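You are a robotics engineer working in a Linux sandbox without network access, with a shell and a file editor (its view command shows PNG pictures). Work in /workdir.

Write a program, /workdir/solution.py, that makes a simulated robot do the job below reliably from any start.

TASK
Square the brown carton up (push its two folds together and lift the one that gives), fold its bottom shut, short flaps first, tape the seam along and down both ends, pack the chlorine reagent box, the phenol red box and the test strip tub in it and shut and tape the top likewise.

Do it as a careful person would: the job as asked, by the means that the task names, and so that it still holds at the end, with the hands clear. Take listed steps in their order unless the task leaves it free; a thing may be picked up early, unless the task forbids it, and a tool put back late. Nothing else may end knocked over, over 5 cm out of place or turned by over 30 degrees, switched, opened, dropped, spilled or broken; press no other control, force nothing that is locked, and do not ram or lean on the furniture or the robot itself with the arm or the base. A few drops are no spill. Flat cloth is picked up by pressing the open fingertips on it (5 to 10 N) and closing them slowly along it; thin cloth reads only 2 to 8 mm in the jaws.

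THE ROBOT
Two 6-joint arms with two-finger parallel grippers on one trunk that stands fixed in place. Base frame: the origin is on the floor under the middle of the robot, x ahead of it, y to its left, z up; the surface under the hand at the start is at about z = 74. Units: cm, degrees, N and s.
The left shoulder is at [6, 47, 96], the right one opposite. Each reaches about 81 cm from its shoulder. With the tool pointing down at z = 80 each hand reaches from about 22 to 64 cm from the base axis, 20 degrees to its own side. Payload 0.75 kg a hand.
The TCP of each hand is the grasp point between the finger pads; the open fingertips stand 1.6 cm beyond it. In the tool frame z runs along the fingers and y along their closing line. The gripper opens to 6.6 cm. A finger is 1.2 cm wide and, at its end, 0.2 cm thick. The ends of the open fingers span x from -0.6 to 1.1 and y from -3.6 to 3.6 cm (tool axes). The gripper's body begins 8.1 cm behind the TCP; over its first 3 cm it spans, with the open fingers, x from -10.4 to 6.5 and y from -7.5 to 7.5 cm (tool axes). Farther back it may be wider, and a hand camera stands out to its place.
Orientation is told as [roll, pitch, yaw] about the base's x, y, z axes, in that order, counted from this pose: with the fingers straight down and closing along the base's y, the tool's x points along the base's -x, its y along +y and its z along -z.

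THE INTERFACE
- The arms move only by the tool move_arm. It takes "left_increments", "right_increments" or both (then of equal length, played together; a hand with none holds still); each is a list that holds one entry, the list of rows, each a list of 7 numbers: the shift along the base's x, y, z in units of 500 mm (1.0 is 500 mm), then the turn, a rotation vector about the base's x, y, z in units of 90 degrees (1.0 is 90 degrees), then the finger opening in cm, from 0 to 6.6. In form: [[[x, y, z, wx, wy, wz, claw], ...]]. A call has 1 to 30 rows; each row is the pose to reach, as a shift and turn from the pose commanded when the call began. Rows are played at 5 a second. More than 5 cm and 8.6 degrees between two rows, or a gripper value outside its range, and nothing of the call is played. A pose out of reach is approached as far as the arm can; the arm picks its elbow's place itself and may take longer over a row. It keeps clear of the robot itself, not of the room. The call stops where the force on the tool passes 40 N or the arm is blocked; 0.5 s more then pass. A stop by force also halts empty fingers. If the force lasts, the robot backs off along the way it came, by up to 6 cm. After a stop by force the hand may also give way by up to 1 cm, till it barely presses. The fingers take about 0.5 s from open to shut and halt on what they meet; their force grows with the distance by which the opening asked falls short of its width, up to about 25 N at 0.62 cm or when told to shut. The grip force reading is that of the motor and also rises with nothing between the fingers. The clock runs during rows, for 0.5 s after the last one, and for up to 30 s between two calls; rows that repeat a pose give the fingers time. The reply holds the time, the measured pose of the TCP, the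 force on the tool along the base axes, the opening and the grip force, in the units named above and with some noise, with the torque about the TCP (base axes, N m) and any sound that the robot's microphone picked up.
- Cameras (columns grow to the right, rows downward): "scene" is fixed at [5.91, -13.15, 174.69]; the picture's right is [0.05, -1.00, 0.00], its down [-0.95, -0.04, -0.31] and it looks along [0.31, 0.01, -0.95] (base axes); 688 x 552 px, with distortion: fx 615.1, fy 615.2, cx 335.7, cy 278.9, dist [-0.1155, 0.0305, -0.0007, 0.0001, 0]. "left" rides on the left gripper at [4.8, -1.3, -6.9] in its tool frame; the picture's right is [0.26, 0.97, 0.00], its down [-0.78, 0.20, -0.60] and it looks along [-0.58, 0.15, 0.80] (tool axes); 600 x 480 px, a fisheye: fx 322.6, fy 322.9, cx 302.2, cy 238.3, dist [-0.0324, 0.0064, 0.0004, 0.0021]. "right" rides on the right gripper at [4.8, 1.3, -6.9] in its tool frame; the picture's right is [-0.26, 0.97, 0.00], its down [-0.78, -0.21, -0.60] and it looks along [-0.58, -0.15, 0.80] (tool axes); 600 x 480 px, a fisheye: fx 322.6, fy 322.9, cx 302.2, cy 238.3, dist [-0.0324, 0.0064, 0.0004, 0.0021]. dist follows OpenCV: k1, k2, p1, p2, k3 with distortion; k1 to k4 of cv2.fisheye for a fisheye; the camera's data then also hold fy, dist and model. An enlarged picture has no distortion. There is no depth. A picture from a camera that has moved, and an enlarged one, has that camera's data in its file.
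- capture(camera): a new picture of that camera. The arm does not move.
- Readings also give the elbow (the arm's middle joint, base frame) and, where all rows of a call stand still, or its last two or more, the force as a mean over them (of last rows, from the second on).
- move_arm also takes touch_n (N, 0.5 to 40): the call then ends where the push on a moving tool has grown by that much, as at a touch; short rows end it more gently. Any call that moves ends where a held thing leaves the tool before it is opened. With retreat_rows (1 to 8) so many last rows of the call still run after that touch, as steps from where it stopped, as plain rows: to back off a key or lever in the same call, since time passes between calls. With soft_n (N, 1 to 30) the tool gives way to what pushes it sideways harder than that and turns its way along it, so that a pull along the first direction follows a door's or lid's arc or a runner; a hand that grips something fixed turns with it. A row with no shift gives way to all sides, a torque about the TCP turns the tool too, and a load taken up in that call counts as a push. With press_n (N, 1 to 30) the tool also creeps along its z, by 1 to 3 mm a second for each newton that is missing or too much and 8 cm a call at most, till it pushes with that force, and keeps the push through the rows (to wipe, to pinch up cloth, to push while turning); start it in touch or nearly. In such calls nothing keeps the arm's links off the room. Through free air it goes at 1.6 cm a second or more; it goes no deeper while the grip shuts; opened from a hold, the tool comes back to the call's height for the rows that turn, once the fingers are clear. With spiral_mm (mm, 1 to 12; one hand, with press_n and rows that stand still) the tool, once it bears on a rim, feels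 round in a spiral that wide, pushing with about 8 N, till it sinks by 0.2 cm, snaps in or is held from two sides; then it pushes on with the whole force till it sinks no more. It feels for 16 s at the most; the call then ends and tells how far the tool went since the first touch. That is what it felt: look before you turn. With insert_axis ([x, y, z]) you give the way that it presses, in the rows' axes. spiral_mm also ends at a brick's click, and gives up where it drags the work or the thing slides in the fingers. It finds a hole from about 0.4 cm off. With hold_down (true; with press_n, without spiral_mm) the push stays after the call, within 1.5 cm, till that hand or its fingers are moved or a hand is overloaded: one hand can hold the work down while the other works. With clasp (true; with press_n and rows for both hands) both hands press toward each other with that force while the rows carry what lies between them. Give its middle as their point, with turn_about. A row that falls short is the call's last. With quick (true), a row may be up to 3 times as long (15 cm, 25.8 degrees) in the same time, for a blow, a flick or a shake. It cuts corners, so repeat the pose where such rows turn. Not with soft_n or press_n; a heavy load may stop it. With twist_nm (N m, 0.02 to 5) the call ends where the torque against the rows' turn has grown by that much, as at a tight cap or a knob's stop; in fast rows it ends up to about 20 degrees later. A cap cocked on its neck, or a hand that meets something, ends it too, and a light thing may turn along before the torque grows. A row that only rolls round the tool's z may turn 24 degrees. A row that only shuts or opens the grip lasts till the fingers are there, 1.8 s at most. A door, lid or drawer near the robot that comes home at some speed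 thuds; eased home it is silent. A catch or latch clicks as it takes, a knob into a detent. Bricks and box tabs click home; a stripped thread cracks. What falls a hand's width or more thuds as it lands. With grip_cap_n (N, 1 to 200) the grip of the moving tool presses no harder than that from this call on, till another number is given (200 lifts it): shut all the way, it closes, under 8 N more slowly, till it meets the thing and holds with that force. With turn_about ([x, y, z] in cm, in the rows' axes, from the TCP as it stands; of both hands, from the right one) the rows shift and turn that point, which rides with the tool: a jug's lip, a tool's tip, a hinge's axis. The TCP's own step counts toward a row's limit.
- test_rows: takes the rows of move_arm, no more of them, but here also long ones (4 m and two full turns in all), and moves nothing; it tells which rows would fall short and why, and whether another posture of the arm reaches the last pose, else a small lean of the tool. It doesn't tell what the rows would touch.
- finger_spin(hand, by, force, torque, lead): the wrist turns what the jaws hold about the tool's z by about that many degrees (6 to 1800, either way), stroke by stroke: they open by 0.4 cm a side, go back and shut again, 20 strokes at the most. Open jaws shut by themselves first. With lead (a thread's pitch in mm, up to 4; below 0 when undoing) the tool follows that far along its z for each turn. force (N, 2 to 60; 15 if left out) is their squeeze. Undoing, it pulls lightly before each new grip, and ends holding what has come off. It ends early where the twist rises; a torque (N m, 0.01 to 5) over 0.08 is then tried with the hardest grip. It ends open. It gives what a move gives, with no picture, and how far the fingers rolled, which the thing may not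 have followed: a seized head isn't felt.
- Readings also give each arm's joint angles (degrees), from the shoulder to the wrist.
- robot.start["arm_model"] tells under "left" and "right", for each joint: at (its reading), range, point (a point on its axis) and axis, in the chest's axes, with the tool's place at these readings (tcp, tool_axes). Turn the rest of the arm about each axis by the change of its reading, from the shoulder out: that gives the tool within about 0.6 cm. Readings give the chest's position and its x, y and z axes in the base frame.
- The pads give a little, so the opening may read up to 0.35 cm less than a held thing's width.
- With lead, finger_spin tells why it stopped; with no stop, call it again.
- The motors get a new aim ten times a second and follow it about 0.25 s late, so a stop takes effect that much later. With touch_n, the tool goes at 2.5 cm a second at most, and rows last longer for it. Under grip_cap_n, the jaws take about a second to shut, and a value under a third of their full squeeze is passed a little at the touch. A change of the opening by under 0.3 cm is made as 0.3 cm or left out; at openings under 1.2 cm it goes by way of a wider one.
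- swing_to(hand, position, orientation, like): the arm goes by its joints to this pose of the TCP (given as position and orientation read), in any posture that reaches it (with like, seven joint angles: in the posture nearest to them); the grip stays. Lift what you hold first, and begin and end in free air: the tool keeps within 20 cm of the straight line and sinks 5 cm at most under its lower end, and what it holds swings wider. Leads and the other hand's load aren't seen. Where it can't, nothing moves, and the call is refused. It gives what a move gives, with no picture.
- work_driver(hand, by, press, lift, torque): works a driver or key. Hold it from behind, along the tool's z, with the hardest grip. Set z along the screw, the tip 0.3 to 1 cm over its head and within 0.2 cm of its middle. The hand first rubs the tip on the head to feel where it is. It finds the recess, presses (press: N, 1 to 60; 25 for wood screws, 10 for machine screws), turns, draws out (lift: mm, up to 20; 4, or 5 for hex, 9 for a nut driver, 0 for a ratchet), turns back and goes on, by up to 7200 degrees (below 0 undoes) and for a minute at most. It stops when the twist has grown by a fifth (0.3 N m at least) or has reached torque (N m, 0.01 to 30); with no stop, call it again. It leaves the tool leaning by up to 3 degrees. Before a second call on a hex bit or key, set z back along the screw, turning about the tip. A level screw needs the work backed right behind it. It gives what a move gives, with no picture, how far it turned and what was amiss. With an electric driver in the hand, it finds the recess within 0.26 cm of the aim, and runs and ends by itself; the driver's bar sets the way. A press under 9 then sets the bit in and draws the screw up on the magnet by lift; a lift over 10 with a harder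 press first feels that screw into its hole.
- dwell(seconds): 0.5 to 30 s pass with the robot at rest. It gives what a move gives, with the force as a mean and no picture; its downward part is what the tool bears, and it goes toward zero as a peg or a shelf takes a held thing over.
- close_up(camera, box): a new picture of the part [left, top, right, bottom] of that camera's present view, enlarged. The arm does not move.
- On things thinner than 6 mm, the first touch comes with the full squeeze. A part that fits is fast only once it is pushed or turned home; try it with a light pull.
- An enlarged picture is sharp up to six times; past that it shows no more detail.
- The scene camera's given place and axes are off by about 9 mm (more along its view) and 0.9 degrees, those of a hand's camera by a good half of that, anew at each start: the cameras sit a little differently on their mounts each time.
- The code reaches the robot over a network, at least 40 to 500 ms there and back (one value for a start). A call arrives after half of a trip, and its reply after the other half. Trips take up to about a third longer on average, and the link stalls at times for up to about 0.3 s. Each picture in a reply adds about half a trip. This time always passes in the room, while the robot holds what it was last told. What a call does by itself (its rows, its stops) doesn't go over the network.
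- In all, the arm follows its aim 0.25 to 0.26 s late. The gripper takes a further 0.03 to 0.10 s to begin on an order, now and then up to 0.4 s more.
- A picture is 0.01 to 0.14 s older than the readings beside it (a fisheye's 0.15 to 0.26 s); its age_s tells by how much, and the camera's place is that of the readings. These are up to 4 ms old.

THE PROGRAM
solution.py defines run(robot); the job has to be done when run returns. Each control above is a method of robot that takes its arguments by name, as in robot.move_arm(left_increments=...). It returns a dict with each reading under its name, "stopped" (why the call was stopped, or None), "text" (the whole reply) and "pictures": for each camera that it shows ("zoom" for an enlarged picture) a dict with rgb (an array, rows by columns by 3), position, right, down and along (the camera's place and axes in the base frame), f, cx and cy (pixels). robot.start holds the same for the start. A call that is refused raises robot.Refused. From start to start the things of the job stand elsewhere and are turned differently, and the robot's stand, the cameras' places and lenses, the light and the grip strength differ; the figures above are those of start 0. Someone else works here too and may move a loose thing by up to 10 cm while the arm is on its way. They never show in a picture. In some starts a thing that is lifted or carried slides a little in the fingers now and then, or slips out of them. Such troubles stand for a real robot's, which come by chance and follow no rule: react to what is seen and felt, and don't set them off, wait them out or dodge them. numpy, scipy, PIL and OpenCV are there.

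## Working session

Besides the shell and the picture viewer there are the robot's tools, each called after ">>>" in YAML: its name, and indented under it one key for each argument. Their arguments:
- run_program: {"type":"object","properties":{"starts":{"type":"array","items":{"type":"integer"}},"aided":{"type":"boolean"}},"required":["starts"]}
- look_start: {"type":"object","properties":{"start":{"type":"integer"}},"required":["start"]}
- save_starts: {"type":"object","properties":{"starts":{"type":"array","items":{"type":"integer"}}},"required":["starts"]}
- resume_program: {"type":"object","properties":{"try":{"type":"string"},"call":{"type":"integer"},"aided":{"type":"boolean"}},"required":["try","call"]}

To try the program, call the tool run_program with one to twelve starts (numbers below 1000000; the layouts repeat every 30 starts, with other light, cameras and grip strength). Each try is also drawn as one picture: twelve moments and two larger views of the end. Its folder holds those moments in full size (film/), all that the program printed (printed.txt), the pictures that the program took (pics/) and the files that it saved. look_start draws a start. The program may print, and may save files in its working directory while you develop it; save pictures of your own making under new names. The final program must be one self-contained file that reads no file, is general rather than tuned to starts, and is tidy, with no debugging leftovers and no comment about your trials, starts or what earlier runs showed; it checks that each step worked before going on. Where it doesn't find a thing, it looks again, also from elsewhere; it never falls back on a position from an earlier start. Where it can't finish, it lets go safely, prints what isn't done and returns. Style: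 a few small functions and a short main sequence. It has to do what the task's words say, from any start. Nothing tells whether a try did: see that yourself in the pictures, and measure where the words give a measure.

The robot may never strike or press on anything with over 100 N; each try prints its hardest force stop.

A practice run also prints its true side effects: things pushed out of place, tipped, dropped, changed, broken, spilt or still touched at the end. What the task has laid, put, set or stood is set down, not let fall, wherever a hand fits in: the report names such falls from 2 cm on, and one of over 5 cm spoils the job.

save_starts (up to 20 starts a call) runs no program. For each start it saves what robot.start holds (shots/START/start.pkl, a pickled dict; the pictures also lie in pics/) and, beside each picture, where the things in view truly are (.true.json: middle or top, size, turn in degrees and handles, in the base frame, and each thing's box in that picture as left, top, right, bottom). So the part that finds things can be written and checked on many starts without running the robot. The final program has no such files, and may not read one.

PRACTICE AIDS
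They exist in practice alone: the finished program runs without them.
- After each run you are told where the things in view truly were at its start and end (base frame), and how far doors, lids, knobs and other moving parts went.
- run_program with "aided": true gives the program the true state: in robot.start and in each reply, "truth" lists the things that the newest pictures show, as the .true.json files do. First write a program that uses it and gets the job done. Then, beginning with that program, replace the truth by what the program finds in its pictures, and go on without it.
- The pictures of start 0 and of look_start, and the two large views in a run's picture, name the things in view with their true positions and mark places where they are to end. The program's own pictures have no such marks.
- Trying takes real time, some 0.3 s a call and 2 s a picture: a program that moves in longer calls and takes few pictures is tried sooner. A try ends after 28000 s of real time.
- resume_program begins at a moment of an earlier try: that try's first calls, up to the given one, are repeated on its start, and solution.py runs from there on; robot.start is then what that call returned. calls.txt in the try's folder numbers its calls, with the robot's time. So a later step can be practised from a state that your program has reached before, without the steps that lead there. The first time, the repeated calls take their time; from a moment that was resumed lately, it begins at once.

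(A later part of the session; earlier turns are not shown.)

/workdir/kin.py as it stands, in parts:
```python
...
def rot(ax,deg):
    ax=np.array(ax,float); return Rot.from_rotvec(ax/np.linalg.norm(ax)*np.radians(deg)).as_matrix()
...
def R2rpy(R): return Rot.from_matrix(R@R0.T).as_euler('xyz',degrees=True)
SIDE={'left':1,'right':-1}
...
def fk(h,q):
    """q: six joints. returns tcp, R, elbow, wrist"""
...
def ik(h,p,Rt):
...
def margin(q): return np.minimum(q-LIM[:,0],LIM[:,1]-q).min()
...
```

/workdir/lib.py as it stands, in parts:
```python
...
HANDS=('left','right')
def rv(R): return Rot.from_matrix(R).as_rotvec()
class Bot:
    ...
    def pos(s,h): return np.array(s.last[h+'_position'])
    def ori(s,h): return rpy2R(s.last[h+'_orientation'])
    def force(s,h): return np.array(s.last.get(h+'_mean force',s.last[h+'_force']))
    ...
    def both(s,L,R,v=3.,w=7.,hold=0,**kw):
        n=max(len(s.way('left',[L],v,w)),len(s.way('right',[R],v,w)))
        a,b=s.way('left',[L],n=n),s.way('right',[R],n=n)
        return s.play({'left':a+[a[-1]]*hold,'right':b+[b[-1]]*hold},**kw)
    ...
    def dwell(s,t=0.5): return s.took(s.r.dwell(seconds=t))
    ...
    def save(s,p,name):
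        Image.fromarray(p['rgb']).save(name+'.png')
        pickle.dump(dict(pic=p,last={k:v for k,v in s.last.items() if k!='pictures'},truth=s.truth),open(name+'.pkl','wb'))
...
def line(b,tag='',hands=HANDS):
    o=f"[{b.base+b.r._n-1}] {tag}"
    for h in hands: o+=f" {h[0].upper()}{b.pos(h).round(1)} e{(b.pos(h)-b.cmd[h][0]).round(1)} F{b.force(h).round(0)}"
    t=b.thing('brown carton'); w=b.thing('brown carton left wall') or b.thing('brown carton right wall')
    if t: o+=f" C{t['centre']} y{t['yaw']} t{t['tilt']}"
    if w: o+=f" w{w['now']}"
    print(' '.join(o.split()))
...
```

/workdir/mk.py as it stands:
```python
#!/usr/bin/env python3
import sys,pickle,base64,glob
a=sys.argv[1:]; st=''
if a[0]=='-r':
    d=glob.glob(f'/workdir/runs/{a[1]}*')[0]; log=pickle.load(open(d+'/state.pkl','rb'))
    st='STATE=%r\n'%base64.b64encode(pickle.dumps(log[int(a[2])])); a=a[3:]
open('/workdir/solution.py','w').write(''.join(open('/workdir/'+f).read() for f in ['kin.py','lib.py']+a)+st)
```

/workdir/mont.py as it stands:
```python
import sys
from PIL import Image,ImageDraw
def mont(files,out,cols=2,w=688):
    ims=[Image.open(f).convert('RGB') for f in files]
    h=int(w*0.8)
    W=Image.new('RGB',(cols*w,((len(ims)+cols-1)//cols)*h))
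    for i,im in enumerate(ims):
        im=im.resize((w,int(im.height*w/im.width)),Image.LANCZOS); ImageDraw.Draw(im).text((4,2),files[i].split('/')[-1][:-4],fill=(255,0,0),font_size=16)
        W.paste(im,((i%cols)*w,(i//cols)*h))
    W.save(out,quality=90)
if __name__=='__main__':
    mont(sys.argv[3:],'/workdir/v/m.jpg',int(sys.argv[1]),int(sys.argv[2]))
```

>>> resume_program:
  try: "021_start12"
  call: 45
  aided: true

```text
start 12: the program ran to its end; ended at 103 s after 24 calls; force stops 0; side effects: test gun is still touched; picture: runs/022_start12/film.png
truly, at the start (base frame, cm): brown carton middle [36.0, -4.1, 74.2], turned -78.0 degrees; chlorine reagent box middle [42.6, 20.5, 75.7], turned -34.0 degrees; brown carton inside top [31.6, -5.0, 81.8], turned -78.0 degrees; phenol red box middle [31.6, 26.9, 75.5], turned 141.0 degrees; test strip tub middle [55.7, 16.3, 76.2], turned -112.0 degrees; brown carton left bottom flap middle [26.9, -2.5, 74.8], turned to 0.0 degrees (shut 90.0, open 0.0); brown carton left top flap middle [43.5, 1.1, 74.8], turned to 0.0 degrees (shut 90.0, open 0.0); brown carton front bottom flap middle [27.3, -6.0, 74.2], turned to 0.0 degrees (shut 90.0, open 0.0); brown carton left wall middle [35.2, -0.7, 74.8], turned to 2.0 degrees (shut 90.0, open 0.0); brown carton back bottom flap middle [30.5, -20.6, 75.1], turned to 0.0 degrees (shut 90.0, open 0.0); brown carton back wall middle [39.2, -18.7, 75.1], turned to 178.0 degrees (shut 90.0, open 0.0); brown carton front top flap middle [44.7, -2.2, 74.2], turned to 0.0 degrees (shut 90.0, open 0.0); brown carton back top flap middle [47.9, -16.8, 75.1], turned to 0.0 degrees (shut 90.0, open 0.0)
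truly, at the end (base frame, cm): brown carton middle [36.0, -4.3, 74.2], turned -77.0 degrees; chlorine reagent box middle [42.6, 20.5, 75.7], turned -34.0 degrees; brown carton inside top [31.7, -5.3, 81.8], turned -77.0 degrees; phenol red box middle [31.6, 26.9, 75.5], turned 141.0 degrees; test strip tub middle [55.7, 16.3, 76.2], turned -112.0 degrees; brown carton left bottom flap middle [26.9, -2.8, 74.8], turned to 0.0 degrees (shut 90.0, open 0.0); brown carton front bottom flap middle [27.4, -6.3, 74.2], turned to 0.0 degrees (shut 90.0, open 0.0); brown carton left wall middle [35.2, -0.9, 74.8], turned to 2.0 degrees (shut 90.0, open 0.0); blue tape gun middle [41.0, -21.9, 93.3], turned -99.0 degrees; brown carton left top flap middle [43.5, 1.0, 74.8], turned to 0.3 degrees (shut 90.0, open 0.0); brown carton front top flap middle [44.7, -2.3, 74.2], turned to 0.0 degrees (shut 90.0, open 0.0); brown carton back bottom flap middle [30.7, -20.9, 75.1], turned to 0.0 degrees (shut 90.0, open 0.0); brown carton back wall middle [39.4, -18.9, 75.1], turned to 178.0 degrees (shut 90.0, open 0.0); brown carton back top flap middle [48.0, -16.9, 75.1], turned to 0.0 degrees (shut 90.0, open 0.0); leaflet middle [71.4, -14.1, 87.3], turned -91.0 degrees
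truly, parts that move: brown carton left bottom flap turns from 90 (shut) to 0 (open) degrees: 0 at the start, 0 to 0 on the way, 0 at the end; brown carton left top flap turns from 90 (shut) to 0 (open) degrees: 0 at the start, 0 to 0.3 on the way, 0.3 at the end; brown carton front bottom flap turns from 90 (shut) to 0 (open) degrees: 0 at the start, 0 to 0 on the way, 0 at the end; brown carton left wall turns from 90 (shut) to 0 (open) degrees: 2 at the start, 2 to 2 on the way, 2 at the end; brown carton back bottom flap turns from 90 (shut) to 0 (open) degrees: 0 at the start, 0 to 0 on the way, 0 at the end; brown carton back wall turns from 90 (shut) to 0 (open) degrees: 178 at the start, 178 to 178 on the way, 178 at the end; brown carton front top flap turns from 90 (shut) to 0 (open) degrees: 0 at the start, 0 to 0 on the way, 0 at the end; brown carton back top flap turns from 90 (shut) to 0 (open) degrees: 0 at the start, 0 to 0 on the way, 0 at the end
[50] up e[-0.2 -0.3 -0.8] er[ 1. 2. -1.] F[ 2. 0. -10.] w2.17 c[ 0.4 -0.5 -0.5] h[-9. -1.9 -0.1] roller[ 40.1 -27.1 78.2]
[53] e[-0.1 -0.1 -0.3] er[-0. 0. 0.] F[-8. -6. -9.] w2.17 c[ 0. -0.6 0.4] h[-9.4 -2. 0.5] roller[ 40.7 -20.1 80.2]
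[54] e[-0.1 -0. -0.2] er[-0. 1. 0.] F[ 3. 3. -0.] w2.17 c[-0. -0.7 0.4] h[-9.4 -2. 0.4] roller[ 40.6 -20.1 78.3]
[55] down e[-0. -0. -0.2] er[-0. 1. 0.] F[ 5. 4. -0.] w2.17 c[ 0.1 -0.6 0.4] h[-9.3 -2. 0.4] roller[ 40.6 -20.1 77.8]
[56] down e[-0. -0. -0.3] er[-0. 1. 0.] F[ 5. 4. -0.] w2.17 c[ 0.1 -0.6 0.4] h[-9.3 -2. 0.4] roller[ 40.6 -20.1 77.2]
[57] down e[-0. 0. -0.2] er[-0. 1. 0.] F[ 4. 4. -1.] w2.17 c[ 0. -0.7 0.4] h[-9.4 -2. 0.5] roller[ 40.7 -20.1 76.8]
[58] down e[-0. -0. -0.3] er[-0. 1. 0.] F[ 4. 3. -1.] w2.17 c[ 0.1 -0.6 0.4] h[-9.4 -2. 0.4] roller[ 40.6 -20.1 76.2]
[59] down e[0. 0. 0.] er[-0. 0. 0.] F[7. 7. 7.] w2.17 c[ 0. -0.7 0.4] h[-9.4 -1.9 0.4] roller[ 40.8 -20. 76. ]
[60] down e[-0. 0.1 0.5] er[ 0. -0. 0.] F[ 7. 6. 11.] w2.17 c[ 0.1 -0.8 0.2] h[-9.4 -2. 0.4] roller[ 41.1 -19.7 76. ]
[63] roll e[-0.1 0.1 0.3] er[0. 0. 0.] F[8. 7. 8.] w2.17 c[ 0.1 -0.9 0.3] h[-9.4 -2. 0.4] roller[ 40.9 -24.9 75.8]
[66] up e[-0.2 -0.1 -0.2] er[-0. 1. 0.] F[-8. -5. -9.] w2.17 c[ 0. -0.9 0.3] h[-9.4 -2. 0.4] roller[ 40.6 -25.2 79.3]
```

```bash
cd /workdir; python3 mont.py 3 600 runs/022_start12/g[0-5].png
```

```text
(no output)
```

View /workdir/v/m.jpg

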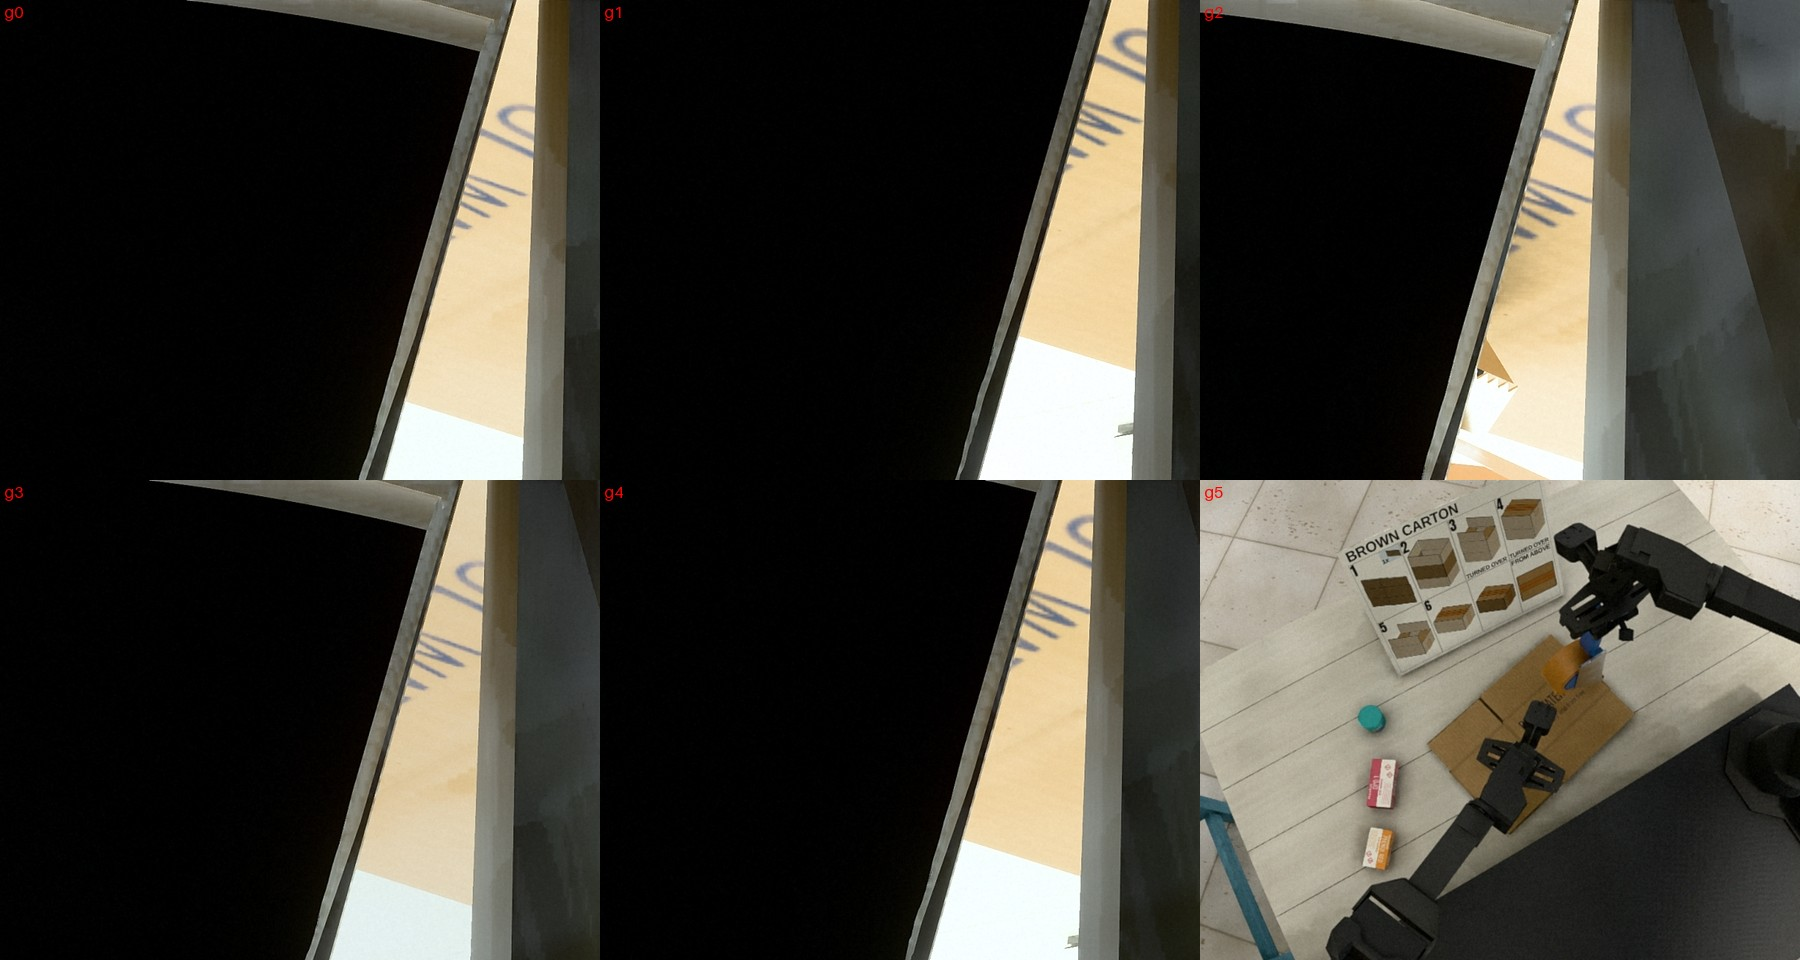

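```bash
cd /workdir; cat > e16.py <<'E'
def run(robot):
    b=Bot(robot); rng=np.random.default_rng(1); log=[]
    def rec():
        log.append({h:(b.cmd[h],b.q(h),b.pos(h),b.ori(h),b.force(h),np.array(b.last[h+'_ft_torque'])) for h in HANDS})
    rec()
    for k in range(14):
        T={}
        for h in HANDS:
            while 1:
                p=np.array([rng.uniform(28,52),SIDE[h]*rng.uniform(14,40),rng.uniform(88,105)])
                if h=='right': p[0]=min(p[0],46)
                R=rot(X,-SIDE[h]*rng.uniform(-10,40))@rot(Y,rng.uniform(-25,15))@rot(Z,rng.uniform(-50,50))@D
                q=ik(h,p,R)
                if q and margin(q[0])>10 and q[0][4]>25: break
            T[h]=(p,R)
        b.both(T['left'],T['right'],hold=1); rec()
        for j in range(5):
            s=rng.choice([0.3,0.8,2.]); 
            for h in HANDS: T[h]=(b.cmd[h][0]+rng.normal(size=3)*s,Rot.from_rotvec(rng.normal(size=3)*s*0.02).as_matrix()@b.cmd[h][1])
            b.both(T['left'],T['right'],v=1.5,hold=1); rec()
        b.dwell(2); rec()
    pickle.dump(log,open('id.pkl','wb'))
E
./mk.py e16.py
```

```text
(no output)
```

>>> run_program:
  starts: [12,3,7]

```text
start 12: the program ran to its end; ended at 166 s after 98 calls; force stops 0; side effects: none; picture: runs/023_start12/film.png
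truly, at the start (base frame, cm): brown carton middle [36.0, -4.1, 74.2], turned -78.0 degrees; chlorine reagent box middle [42.6, 20.5, 75.7], turned -34.0 degrees; brown carton inside top [31.6, -5.0, 81.8], turned -78.0 degrees; phenol red box middle [31.6, 26.9, 75.5], turned 141.0 degrees; test strip tub middle [55.7, 16.3, 76.2], turned -112.0 degrees; brown carton left bottom flap middle [26.9, -2.5, 74.8], turned to 0.0 degrees (shut 90.0, open 0.0); brown carton left top flap middle [43.5, 1.1, 74.8], turned to 0.0 degrees (shut 90.0, open 0.0); brown carton front bottom flap middle [27.3, -6.0, 74.2], turned to 0.0 degrees (shut 90.0, open 0.0); brown carton left wall middle [35.2, -0.7, 74.8], turned to 2.0 degrees (shut 90.0, open 0.0); brown carton back bottom flap middle [30.5, -20.6, 75.1], turned to 0.0 degrees (shut 90.0, open 0.0); brown carton back wall middle [39.2, -18.7, 75.1], turned to 178.0 degrees (shut 90.0, open 0.0); brown carton front top flap middle [44.7, -2.2, 74.2], turned to 0.0 degrees (shut 90.0, open 0.0); brown carton back top flap middle [47.9, -16.8, 75.1], turned to 0.0 degrees (shut 90.0, open 0.0)
truly, at the end (base frame, cm): brown carton middle [36.0, -4.1, 74.2], turned -78.0 degrees; chlorine reagent box middle [42.6, 20.5, 75.7], turned -34.0 degrees; brown carton inside top [31.6, -5.0, 81.8], turned -78.0 degrees; phenol red box middle [31.6, 26.9, 75.5], turned 141.0 degrees; test strip tub middle [55.7, 16.3, 76.2], turned -112.0 degrees; brown carton right bottom flap middle [31.6, -24.0, 74.4], turned to -0.0 degrees (shut 90.0, open 0.0); brown carton back bottom flap middle [30.5, -20.6, 75.1], turned to 0.0 degrees (shut 90.0, open 0.0); blue tape gun middle [39.7, -50.7, 76.9], turned 2.0 degrees; brown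 carton back wall middle [39.2, -18.7, 75.1], turned to 178.0 degrees (shut 90.0, open 0.0); brown carton left top flap middle [43.5, 1.1, 74.8], turned to 0.0 degrees (shut 90.0, open 0.0); brown carton back top flap middle [47.9, -16.8, 75.1], turned to 0.0 degrees (shut 90.0, open 0.0); brown carton left wall middle [35.2, -0.7, 74.8], turned to 2.0 degrees (shut 90.0, open 0.0); brown carton front top flap middle [44.7, -2.2, 74.2], turned to 0.0 degrees (shut 90.0, open 0.0); brown carton left bottom flap middle [26.9, -2.5, 74.8], turned to 0.0 degrees (shut 90.0, open 0.0); brown carton front bottom flap middle [27.3, -6.0, 74.2], turned to 0.0 degrees (shut 90.0, open 0.0)
truly, parts that move: brown carton left bottom flap turns from 90 (shut) to 0 (open) degrees: 0 at the start, 0 to 0 on the way, 0 at the end; brown carton left top flap turns from 90 (shut) to 0 (open) degrees: 0 at the start, 0 to 0 on the way, 0 at the end; brown carton front bottom flap turns from 90 (shut) to 0 (open) degrees: 0 at the start, 0 to 0 on the way, 0 at the end; brown carton left wall turns from 90 (shut) to 0 (open) degrees: 2 at the start, 2 to 2 on the way, 2 at the end; brown carton back bottom flap turns from 90 (shut) to 0 (open) degrees: 0 at the start, 0 to 0 on the way, 0 at the end; brown carton back wall turns from 90 (shut) to 0 (open) degrees: 178 at the start, 178 to 178 on the way, 178 at the end; brown carton front top flap turns from 90 (shut) to 0 (open) degrees: 0 at the start, 0 to 0 on the way, 0 at the end; brown carton back top flap turns from 90 (shut) to 0 (open) degrees: 0 at the start, 0 to 0 on the way, 0 at the end

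start 3: the program ran to its end; ended at 150 s after 98 calls; force stops 0; side effects: none; picture: runs/023_start3/film.png
truly, at the start (base frame, cm): brown carton middle [38.4, -6.9, 74.2], turned -66.0 degrees; chlorine reagent box middle [35.1, 29.0, 75.7], turned 155.0 degrees; brown carton inside top [34.3, -8.7, 81.8], turned -66.0 degrees; phenol red box middle [52.6, 25.3, 75.5], turned -70.0 degrees; test strip tub middle [45.9, 14.7, 76.2], turned -118.0 degrees; brown carton left wall middle [36.9, -3.7, 74.8], turned to 2.0 degrees (shut 90.0, open 0.0); brown carton left bottom flap middle [29.2, -7.1, 74.8], turned to 0.0 degrees (shut 90.0, open 0.0); brown carton front bottom flap middle [30.2, -10.5, 74.2], turned to 0.0 degrees (shut 90.0, open 0.0); brown carton left top flap middle [44.7, -0.3, 74.8], turned to 0.0 degrees (shut 90.0, open 0.0); brown carton front top flap middle [46.5, -3.3, 74.2], turned to 0.0 degrees (shut 90.0, open 0.0); brown carton back wall middle [44.4, -20.6, 75.1], turned to 178.0 degrees (shut 90.0, open 0.0); brown carton back bottom flap middle [36.3, -24.2, 75.1], turned to 0.0 degrees (shut 90.0, open 0.0); brown carton back top flap middle [52.5, -17.0, 75.1], turned to 0.0 degrees (shut 90.0, open 0.0)
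truly, at the end (base frame, cm): brown carton middle [38.4, -6.9, 74.2], turned -66.0 degrees; chlorine reagent box middle [35.1, 29.0, 75.7], turned 155.0 degrees; brown carton inside top [34.3, -8.7, 81.8], turned -66.0 degrees; phenol red box middle [52.6, 25.3, 75.5], turned -70.0 degrees; test strip tub middle [45.9, 14.7, 76.2], turned -118.0 degrees; brown carton back bottom flap middle [36.3, -24.2, 75.1], turned to 0.0 degrees (shut 90.0, open 0.0); brown carton back wall middle [44.4, -20.6, 75.1], turned to 178.0 degrees (shut 90.0, open 0.0); blue tape gun middle [51.2, -43.9, 76.9], turned -10.0 degrees; brown carton left top flap middle [44.7, -0.3, 74.8], turned to 0.0 degrees (shut 90.0, open 0.0); brown carton front bottom flap middle [30.2, -10.5, 74.2], turned to 0.0 degrees (shut 90.0, open 0.0); brown carton left wall middle [36.9, -3.7, 74.8], turned to 2.0 degrees (shut 90.0, open 0.0); brown carton back top flap middle [52.5, -17.0, 75.1], turned to 0.0 degrees (shut 90.0, open 0.0); brown carton front top flap middle [46.5, -3.3, 74.2], turned to 0.0 degrees (shut 90.0, open 0.0); brown carton left bottom flap middle [29.2, -7.1, 74.8], turned to 0.0 degrees (shut 90.0, open 0.0)
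truly, parts that move: brown carton left wall turns from 90 (shut) to 0 (open) degrees: 2 at the start, 2 to 2 on the way, 2 at the end; brown carton left bottom flap turns from 90 (shut) to 0 (open) degrees: 0 at the start, 0 to 0 on the way, 0 at the end; brown carton front bottom flap turns from 90 (shut) to 0 (open) degrees: 0 at the start, 0 to 0 on the way, 0 at the end; brown carton left top flap turns from 90 (shut) to 0 (open) degrees: 0 at the start, 0 to 0 on the way, 0 at the end; brown carton front top flap turns from 90 (shut) to 0 (open) degrees: 0 at the start, 0 to 0 on the way, 0 at the end; brown carton back wall turns from 90 (shut) to 0 (open) degrees: 178 at the start, 178 to 178 on the way, 178 at the end; brown carton back bottom flap turns from 90 (shut) to 0 (open) degrees: 0 at the start, 0 to 0 on the way, 0 at the end; brown carton back top flap turns from 90 (shut) to 0 (open) degrees: 0 at the start, 0 to 0 on the way, 0 at the end

start 7: the program ran to its end; ended at 157 s after 98 calls; force stops 0; side effects: none; picture: runs/023_start7/film.png
truly, at the start (base frame, cm): brown carton middle [39.1, -16.7, 74.2], turned -90.0 degrees; chlorine reagent box middle [29.5, 9.5, 75.7], turned 29.0 degrees; brown carton inside top [34.6, -16.7, 81.8], turned -90.0 degrees; phenol red box middle [36.2, 20.6, 75.5], turned 39.0 degrees; test strip tub middle [54.4, 0.2, 76.2], turned 81.0 degrees; brown carton left wall middle [39.1, -13.2, 74.8], turned to 2.0 degrees (shut 90.0, open 0.0); brown carton left bottom flap middle [30.6, -13.2, 74.8], turned to 0.0 degrees (shut 90.0, open 0.0); brown carton front bottom flap middle [30.2, -16.7, 74.2], turned to 0.0 degrees (shut 90.0, open 0.0); brown carton back wall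 middle [39.1, -31.7, 75.1], turned to 178.0 degrees (shut 90.0, open 0.0); brown carton left top flap middle [47.6, -13.2, 74.8], turned to 0.0 degrees (shut 90.0, open 0.0); brown carton front top flap middle [48.0, -16.7, 74.2], turned to 0.0 degrees (shut 90.0, open 0.0); brown carton back bottom flap middle [30.2, -31.7, 75.1], turned to 0.0 degrees (shut 90.0, open 0.0); brown carton back top flap middle [48.0, -31.7, 75.1], turned to 0.0 degrees (shut 90.0, open 0.0); leaflet middle [76.0, -24.2, 87.3], turned -90.0 degrees
truly, at the end (base frame, cm): brown carton middle [39.1, -16.7, 74.2], turned -90.0 degrees; chlorine reagent box middle [29.5, 9.5, 75.7], turned 29.0 degrees; brown carton inside top [34.6, -16.7, 81.8], turned -90.0 degrees; phenol red box middle [36.2, 20.6, 75.5], turned 39.0 degrees; test strip tub middle [54.4, 0.2, 76.2], turned 81.0 degrees; brown carton back bottom flap middle [30.2, -31.7, 75.1], turned to 0.0 degrees (shut 90.0, open 0.0); brown carton back wall middle [39.1, -31.7, 75.1], turned to 178.0 degrees (shut 90.0, open 0.0); brown carton back top flap middle [48.0, -31.7, 75.1], turned to 0.0 degrees (shut 90.0, open 0.0); brown carton front bottom flap middle [30.2, -16.7, 74.2], turned to 0.0 degrees (shut 90.0, open 0.0); brown carton left bottom flap middle [30.6, -13.2, 74.8], turned to 0.0 degrees (shut 90.0, open 0.0); brown carton left wall middle [39.1, -13.2, 74.8], turned to 2.0 degrees (shut 90.0, open 0.0); blue tape gun middle [40.5, -58.8, 76.9], turned 10.0 degrees; brown carton front top flap middle [48.0, -16.7, 74.2], turned to 0.0 degrees (shut 90.0, open 0.0); brown carton left top flap middle [47.6, -13.2, 74.8], turned to 0.0 degrees (shut 90.0, open 0.0)
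truly, parts that move: brown carton left wall turns from 90 (shut) to 0 (open) degrees: 2 at the start, 2 to 2 on the way, 2 at the end; brown carton left bottom flap turns from 90 (shut) to 0 (open) degrees: 0 at the start, 0 to 0 on the way, 0 at the end; brown carton front bottom flap turns from 90 (shut) to 0 (open) degrees: 0 at the start, 0 to 0 on the way, 0 at the end; brown carton back wall turns from 90 (shut) to 0 (open) degrees: 178 at the start, 178 to 178 on the way, 178 at the end; brown carton left top flap turns from 90 (shut) to 0 (open) degrees: 0 at the start, 0 to 0 on the way, 0 at the end; brown carton front top flap turns from 90 (shut) to 0 (open) degrees: 0 at the start, 0 to 0 on the way, 0 at the end; brown carton back bottom flap turns from 90 (shut) to 0 (open) degrees: 0 at the start, 0 to 0 on the way, 0 at the end; brown carton back top flap turns from 90 (shut) to 0 (open) degrees: 0 at the start, 0 to 0 on the way, 0 at the end
```

```bash
cd /workdir; cat > an1.py <<'E'
exec(open('dev.py').read())
W,H=300,170
im=Image.new('RGB',(6*W,6*H),'white'); d=ImageDraw.Draw(im)
r=0
for s in [12,3,7]:
    L=pickle.load(open(f'runs/023_start{s}/id.pkl','rb'))
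    for h in HANDS:
        qc=np.array([ik(h,*l[h][0])[0] for l in L]); qm=np.array([l[h][1] for l in L])
        qp=np.array([ik(h,l[h][2],l[h][3])[0] for l in L])
        e=(qp-qc)[1:]; dq=np.diff(qc,axis=0); dm=np.diff(qp,axis=0)
        print(s,h,'reading-vs-ik',(qp-qm).mean(0),(qp-qm).std(0))
        for j in range(6):
            up=dm[:,j]>0.3; dn=dm[:,j]<-0.3
            print('  J',j+1,'up %.2f±%.2f dn %.2f±%.2f'%(e[up,j].mean(),e[up,j].std(),e[dn,j].mean(),e[dn,j].std()),'dwell',np.abs(dm[6::7,j]).mean().round(3))
            x0,y0=j*W+W/2,r*H+H/2
            d.line([x0-W/2+5,y0,x0+W/2-5,y0],fill='gray'); d.line([x0,y0-H/2+3,x0,y0+H/2-3],fill='gray')
            for a,b_ in zip(dm[:,j],e[:,j]):
                x=x0+np.arcsinh(a*2)*28; y=y0-b_*45; d.ellipse([x-1.5,y-1.5,x+1.5,y+1.5],fill='red')
        r+=1
im.save('v/m.jpg')
E
python3 an1.py
```

```text
12 left reading-vs-ik [ 0.01 -0.02  0.03 -0.02 -0.04  0.06] [0.04 0.04 0.05 0.08 0.05 0.08]
  J 1 up -0.18±0.26 dn 0.07±0.21 dwell 0.02
  J 2 up -0.63±0.26 dn 0.41±0.54 dwell 0.044
  J 3 up -0.12±0.33 dn 0.78±0.29 dwell 0.095
  J 4 up -0.05±0.44 dn 0.14±0.48 dwell 0.056
  J 5 up 0.03±0.46 dn 0.23±0.48 dwell 0.037
  J 6 up -0.05±0.37 dn 0.32±0.45 dwell 0.052
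12 right reading-vs-ik [ 0.01 -0.02  0.03  0.01 -0.04  0.04] [0.04 0.04 0.05 0.06 0.05 0.05]
  J 1 up -0.63±0.29 dn -0.45±0.25 dwell 0.017
  J 2 up -0.66±0.41 dn 0.56±0.54 dwell 0.064
  J 3 up -0.16±0.53 dn 0.59±0.46 dwell 0.113
  J 4 up 0.48±0.45 dn 0.64±0.49 dwell 0.03
  J 5 up 0.61±0.74 dn 0.88±0.77 dwell 0.082
  J 6 up -0.35±0.47 dn -0.26±0.56 dwell 0.046
3 left reading-vs-ik [ 0.01 -0.01  0.02 -0.03 -0.03  0.07] [0.04 0.03 0.04 0.07 0.05 0.08]
  J 1 up -0.18±0.33 dn -0.03±0.31 dwell 0.023
  J 2 up -0.73±0.26 dn 0.21±0.43 dwell 0.041
  J 3 up 0.00±0.50 dn 1.11±0.41 dwell 0.096
  J 4 up 0.09±0.42 dn 0.20±0.39 dwell 0.043
  J 5 up -0.03±0.53 dn 0.29±0.65 dwell 0.072
  J 6 up -0.05±0.31 dn 0.25±0.53 dwell 0.055
3 right reading-vs-ik [ 0.   -0.02  0.01  0.01 -0.03  0.04] [0.04 0.04 0.05 0.05 0.05 0.06]
  J 1 up -0.45±0.33 dn -0.32±0.26 dwell 0.027
  J 2 up -0.65±0.42 dn 0.37±0.65 dwell 0.06
  J 3 up -0.36±0.72 dn 0.40±0.57 dwell 0.075
  J 4 up 0.62±0.42 dn 0.61±0.57 dwell 0.064
  J 5 up 0.76±0.78 dn 0.84±0.71 dwell 0.052
  J 6 up -0.16±0.54 dn -0.08±0.62 dwell 0.073
7 left reading-vs-ik [ 0.01 -0.02  0.02 -0.01 -0.03  0.06] [0.04 0.05 0.05 0.07 0.06 0.08]
  J 1 up -0.36±0.36 dn -0.05±0.35 dwell 0.024
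  J 2 up -1.14±0.36 dn -0.02±0.60 dwell 0.042
  J 3 up -0.09±0.52 dn 0.77±0.48 dwell 0.08
  J 4 up 0.06±0.55 dn 0.24±0.55 dwell 0.059
  J 5 up 0.31±0.64 dn 0.63±0.70 dwell 0.041
  J 6 up -0.20±0.56 dn 0.28±0.68 dwell 0.068
7 right reading-vs-ik [-0.   -0.03  0.02  0.01 -0.04  0.05] [0.04 0.04 0.05 0.05 0.05 0.06]
  J 1 up -0.40±0.28 dn -0.21±0.24 dwell 0.021
  J 2 up -0.52±0.32 dn 0.67±0.56 dwell 0.047
  J 3 up -0.22±0.39 dn 0.56±0.36 dwell 0.086
  J 4 up 0.36±0.43 dn 0.46±0.53 dwell 0.049
  J 5 up 0.36±0.47 dn 0.49±0.48 dwell 0.066
  J 6 up -0.10±0.49 dn 0.07±0.50 dwell 0.05
```

View /workdir/v/m.jpg

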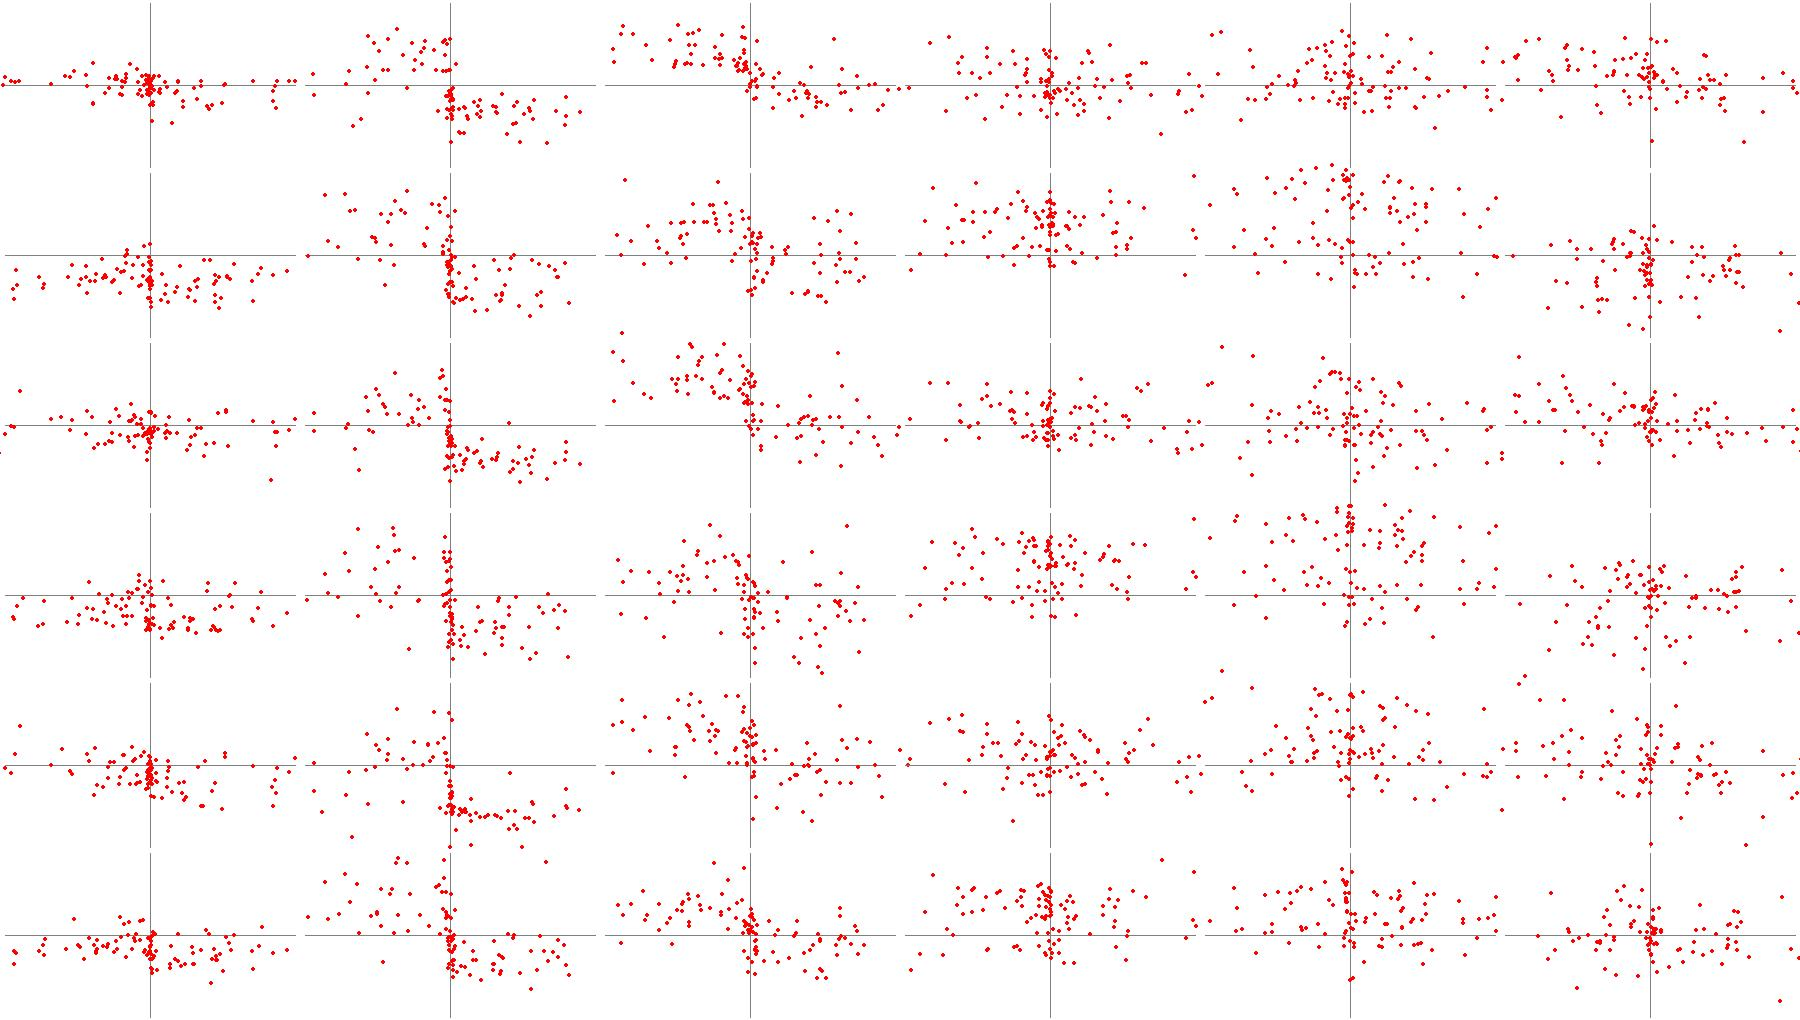

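```bash
cd /workdir; cat > an1.py <<'E'
exec(open('dev.py').read())
W,H=600,170
im=Image.new('RGB',(3*W,6*H),'white'); d=ImageDraw.Draw(im)
r=0
for s in [12,3,7]:
    L=pickle.load(open(f'runs/023_start{s}/id.pkl','rb'))
    for h in HANDS:
        print(s,h,R2rpy(L[0][h][3]),L[0][h][2])
        ep=np.array([l[h][2]-l[h][0][0] for l in L]); et=np.degrees([rv(l[h][0][1].T@l[h][3]) for l in L]); eb=np.degrees([rv(l[h][3]@l[h][0][1].T) for l in L])
        for j,e in enumerate([ep*1.5,et,eb]):
            y0=r*H+H/2; d.line([j*W,y0,j*W+W-5,y0],fill='gray')
            for k,c in enumerate(['red','green','blue']):
                d.line([(j*W+i*6,y0-e[i,k]*35) for i in range(len(e))],fill=c)
        r+=1
im.save('v/m.jpg')
E
python3 an1.py
```

```text
12 left [ 0.6  0.7 -0.1] [35.83 21.38 99.11]
12 right [-0.7  0.4  0.2] [ 27.85  -7.47 107.26]
3 left [ 0.7  0.5 -0.2] [ 31.45  16.19 105.97]
3 right [-0.8  0.5  0.2] [ 34.46  -7.58 100.52]
7 left [ 0.7  0.6 -0.2] [ 34.29   8.11 103.94]
7 right [-0.6  0.6  0.3] [ 36.83 -19.56 103.48]
```

View /workdir/v/m.jpg

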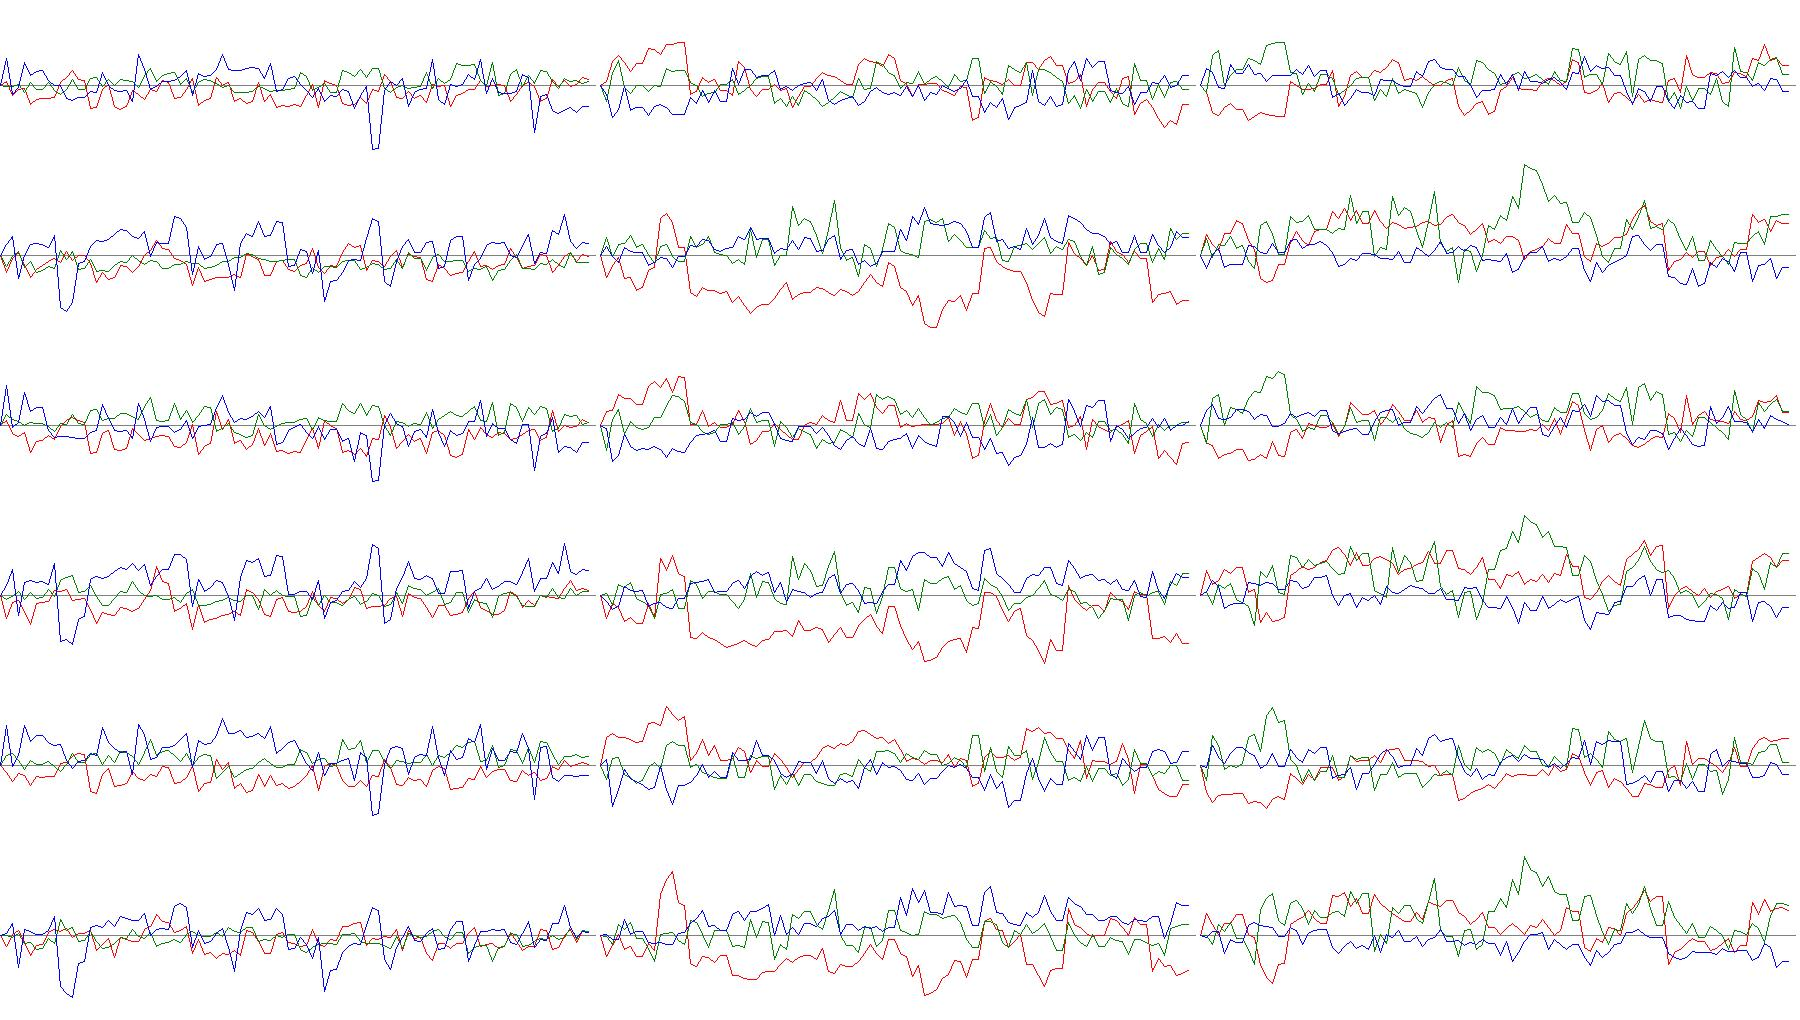

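```bash
cd /workdir; cat > an2.py <<'E'
exec(open('dev.py').read())
from scipy.optimize import least_squares
def jac(h,q):
    p,R,_,_=fk(h,q); J=np.zeros((6,6))
    for j in range(6):
        q2=q.copy(); q2[j]+=0.01; p2,R2,_,_=fk(h,q2)
        J[:3,j]=(p2-p)/100/np.radians(0.01); J[3:,j]=rv(R2@R.T)/np.radians(0.01)
    return J
def grav(h,q):
    def zs(q):
        p,R,E,W=fk(h,q); return np.array([E[2],W[2],R[2,2]*100,R[2,0]*100])/100
    z=zs(q); G=np.zeros((6,4))
    for j in range(6):
        q2=q.copy(); q2[j]+=0.01; G[j]=(zs(q2)-z)/np.radians(0.01)
    return G
D_={}
for s in [12,3,7]:
    L=pickle.load(open(f'runs/023_start{s}/id.pkl','rb'))
    for h in HANDS:
        qp=np.array([ik(h,l[h][2],l[h][3])[0] for l in L])
        tau=np.array([jac(h,q).T@np.r_[l[h][4],l[h][5]] for q,l in zip(qp,L)]); G=np.array([grav(h,q) for q in qp])
        def err(x):
            dR=Rot.from_rotvec(np.radians(x[3:6])).as_matrix()
            return qp-np.array([ik(h,l[h][0][0]+x[:3],l[h][0][1]@dR)[0] for l in L])
        def res(x):
            return (err(x)-(tau*x[6:12]-(G@x[12:16])*x[16:22]))[1:].ravel()
        x0=np.r_[np.zeros(6),np.ones(6)*.5,0.1,0.1,0.1,0,np.ones(6)]
        r=least_squares(lambda x:np.r_[res(x),(x[17]-1),0.01*(x[16:22]-1)],x0)
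        print(s,h,'off',r.x[:6],'k',r.x[6:12],'g',r.x[12:16],r.x[16:22],'res',res(r.x).reshape(-1,6).std(0))
        D_[s,h]=(qp,tau,G,err(r.x))
pickle.dump(D_,open('v/id.pkl','wb'))
W,H=300,170
im=Image.new('RGB',(6*W,4*H),'white'); d=ImageDraw.Draw(im)
for r,key in enumerate([(12,'left'),(12,'right')]):
    qp,tau,G,e=D_[key]; dm=np.diff(qp,axis=0)
    for rr,v in enumerate([e,tau/np.abs(tau).max(0)*1.6]):
      for j in range(6):
        x0,y0=j*W+W/2,(2*r+rr)*H+H/2
        d.line([x0-W/2+5,y0,x0+W/2-5,y0],fill='gray'); d.line([x0,y0-H/2+3,x0,y0+H/2-3],fill='gray')
        for a,b_ in zip(dm[:,j],v[1:,j]):
            x=x0+np.arcsinh(a*2)*28; y=y0-b_*45; d.ellipse([x-1.5,y-1.5,x+1.5,y+1.5],fill='red')
    print(np.abs(tau).max(0))
im.save('v/m.jpg')
E
python3 an2.py
```

```text
12 left off [ 0.11 -0.09  0.63  0.73 -0.65  0.1 ] k [-0.    0.19  0.18 -0.08 -0.01 -2.1 ] g [-0.02  1.4   0.09  0.02] [  1.     0.96   1.46   5.19   2.5  -18.42] res [0.16 0.55 0.15 0.22 0.23 0.26]
12 right off [-0.1  -0.11  0.76 -0.98 -0.41 -0.01] k [ 0.05  0.26  0.17  0.35 -0.05 -0.89] g [-2.02  2.59  0.14  0.08] [ 1.    1.    0.44  1.5   1.36 -1.39] res [0.16 0.56 0.21 0.2  0.25 0.25]
3 left off [-0.03 -0.03  0.58  0.73 -0.58  0.11] k [ 0.02  0.08  0.23 -0.1  -0.1  -0.83] g [-2.26  2.33  0.13  0.02] [  1.     0.89   0.68   3.51   1.53 -30.6 ] res [0.21 0.53 0.24 0.26 0.3  0.31]
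3 right off [-0.06  0.02  0.97 -1.09 -0.74  0.01] k [ 0.04  0.18  0.2   0.09 -0.09 -0.57] g [-1.89  2.69  0.05  0.  ] [  1.     0.98   0.39   7.94   6.03 -10.97] res [0.17 0.56 0.3  0.18 0.24 0.24]
7 left off [ 0.08 -0.05  0.98  1.05 -0.87  0.24] k [-0.05  0.41  0.18 -0.14 -0.   -1.79] g [ 0.4   1.47  0.07 -0.02] [ 1.    0.92  1.4   9.9   5.16 26.16] res [0.21 0.56 0.2  0.27 0.25 0.34]
7 right off [-0.01 -0.03  0.67 -0.64 -0.63  0.06] k [ 0.04  0.24  0.19  0.3  -0.07  0.13] g [-2.68  3.4   0.02  0.37] [ 1.    1.    0.52 -0.02  0.5  -0.28] res [0.17 0.58 0.23 0.24 0.23 0.28]
[1.25 1.76 3.34 0.61 2.37 0.09]
[1.69 1.97 3.92 0.8  3.23 0.09]
```

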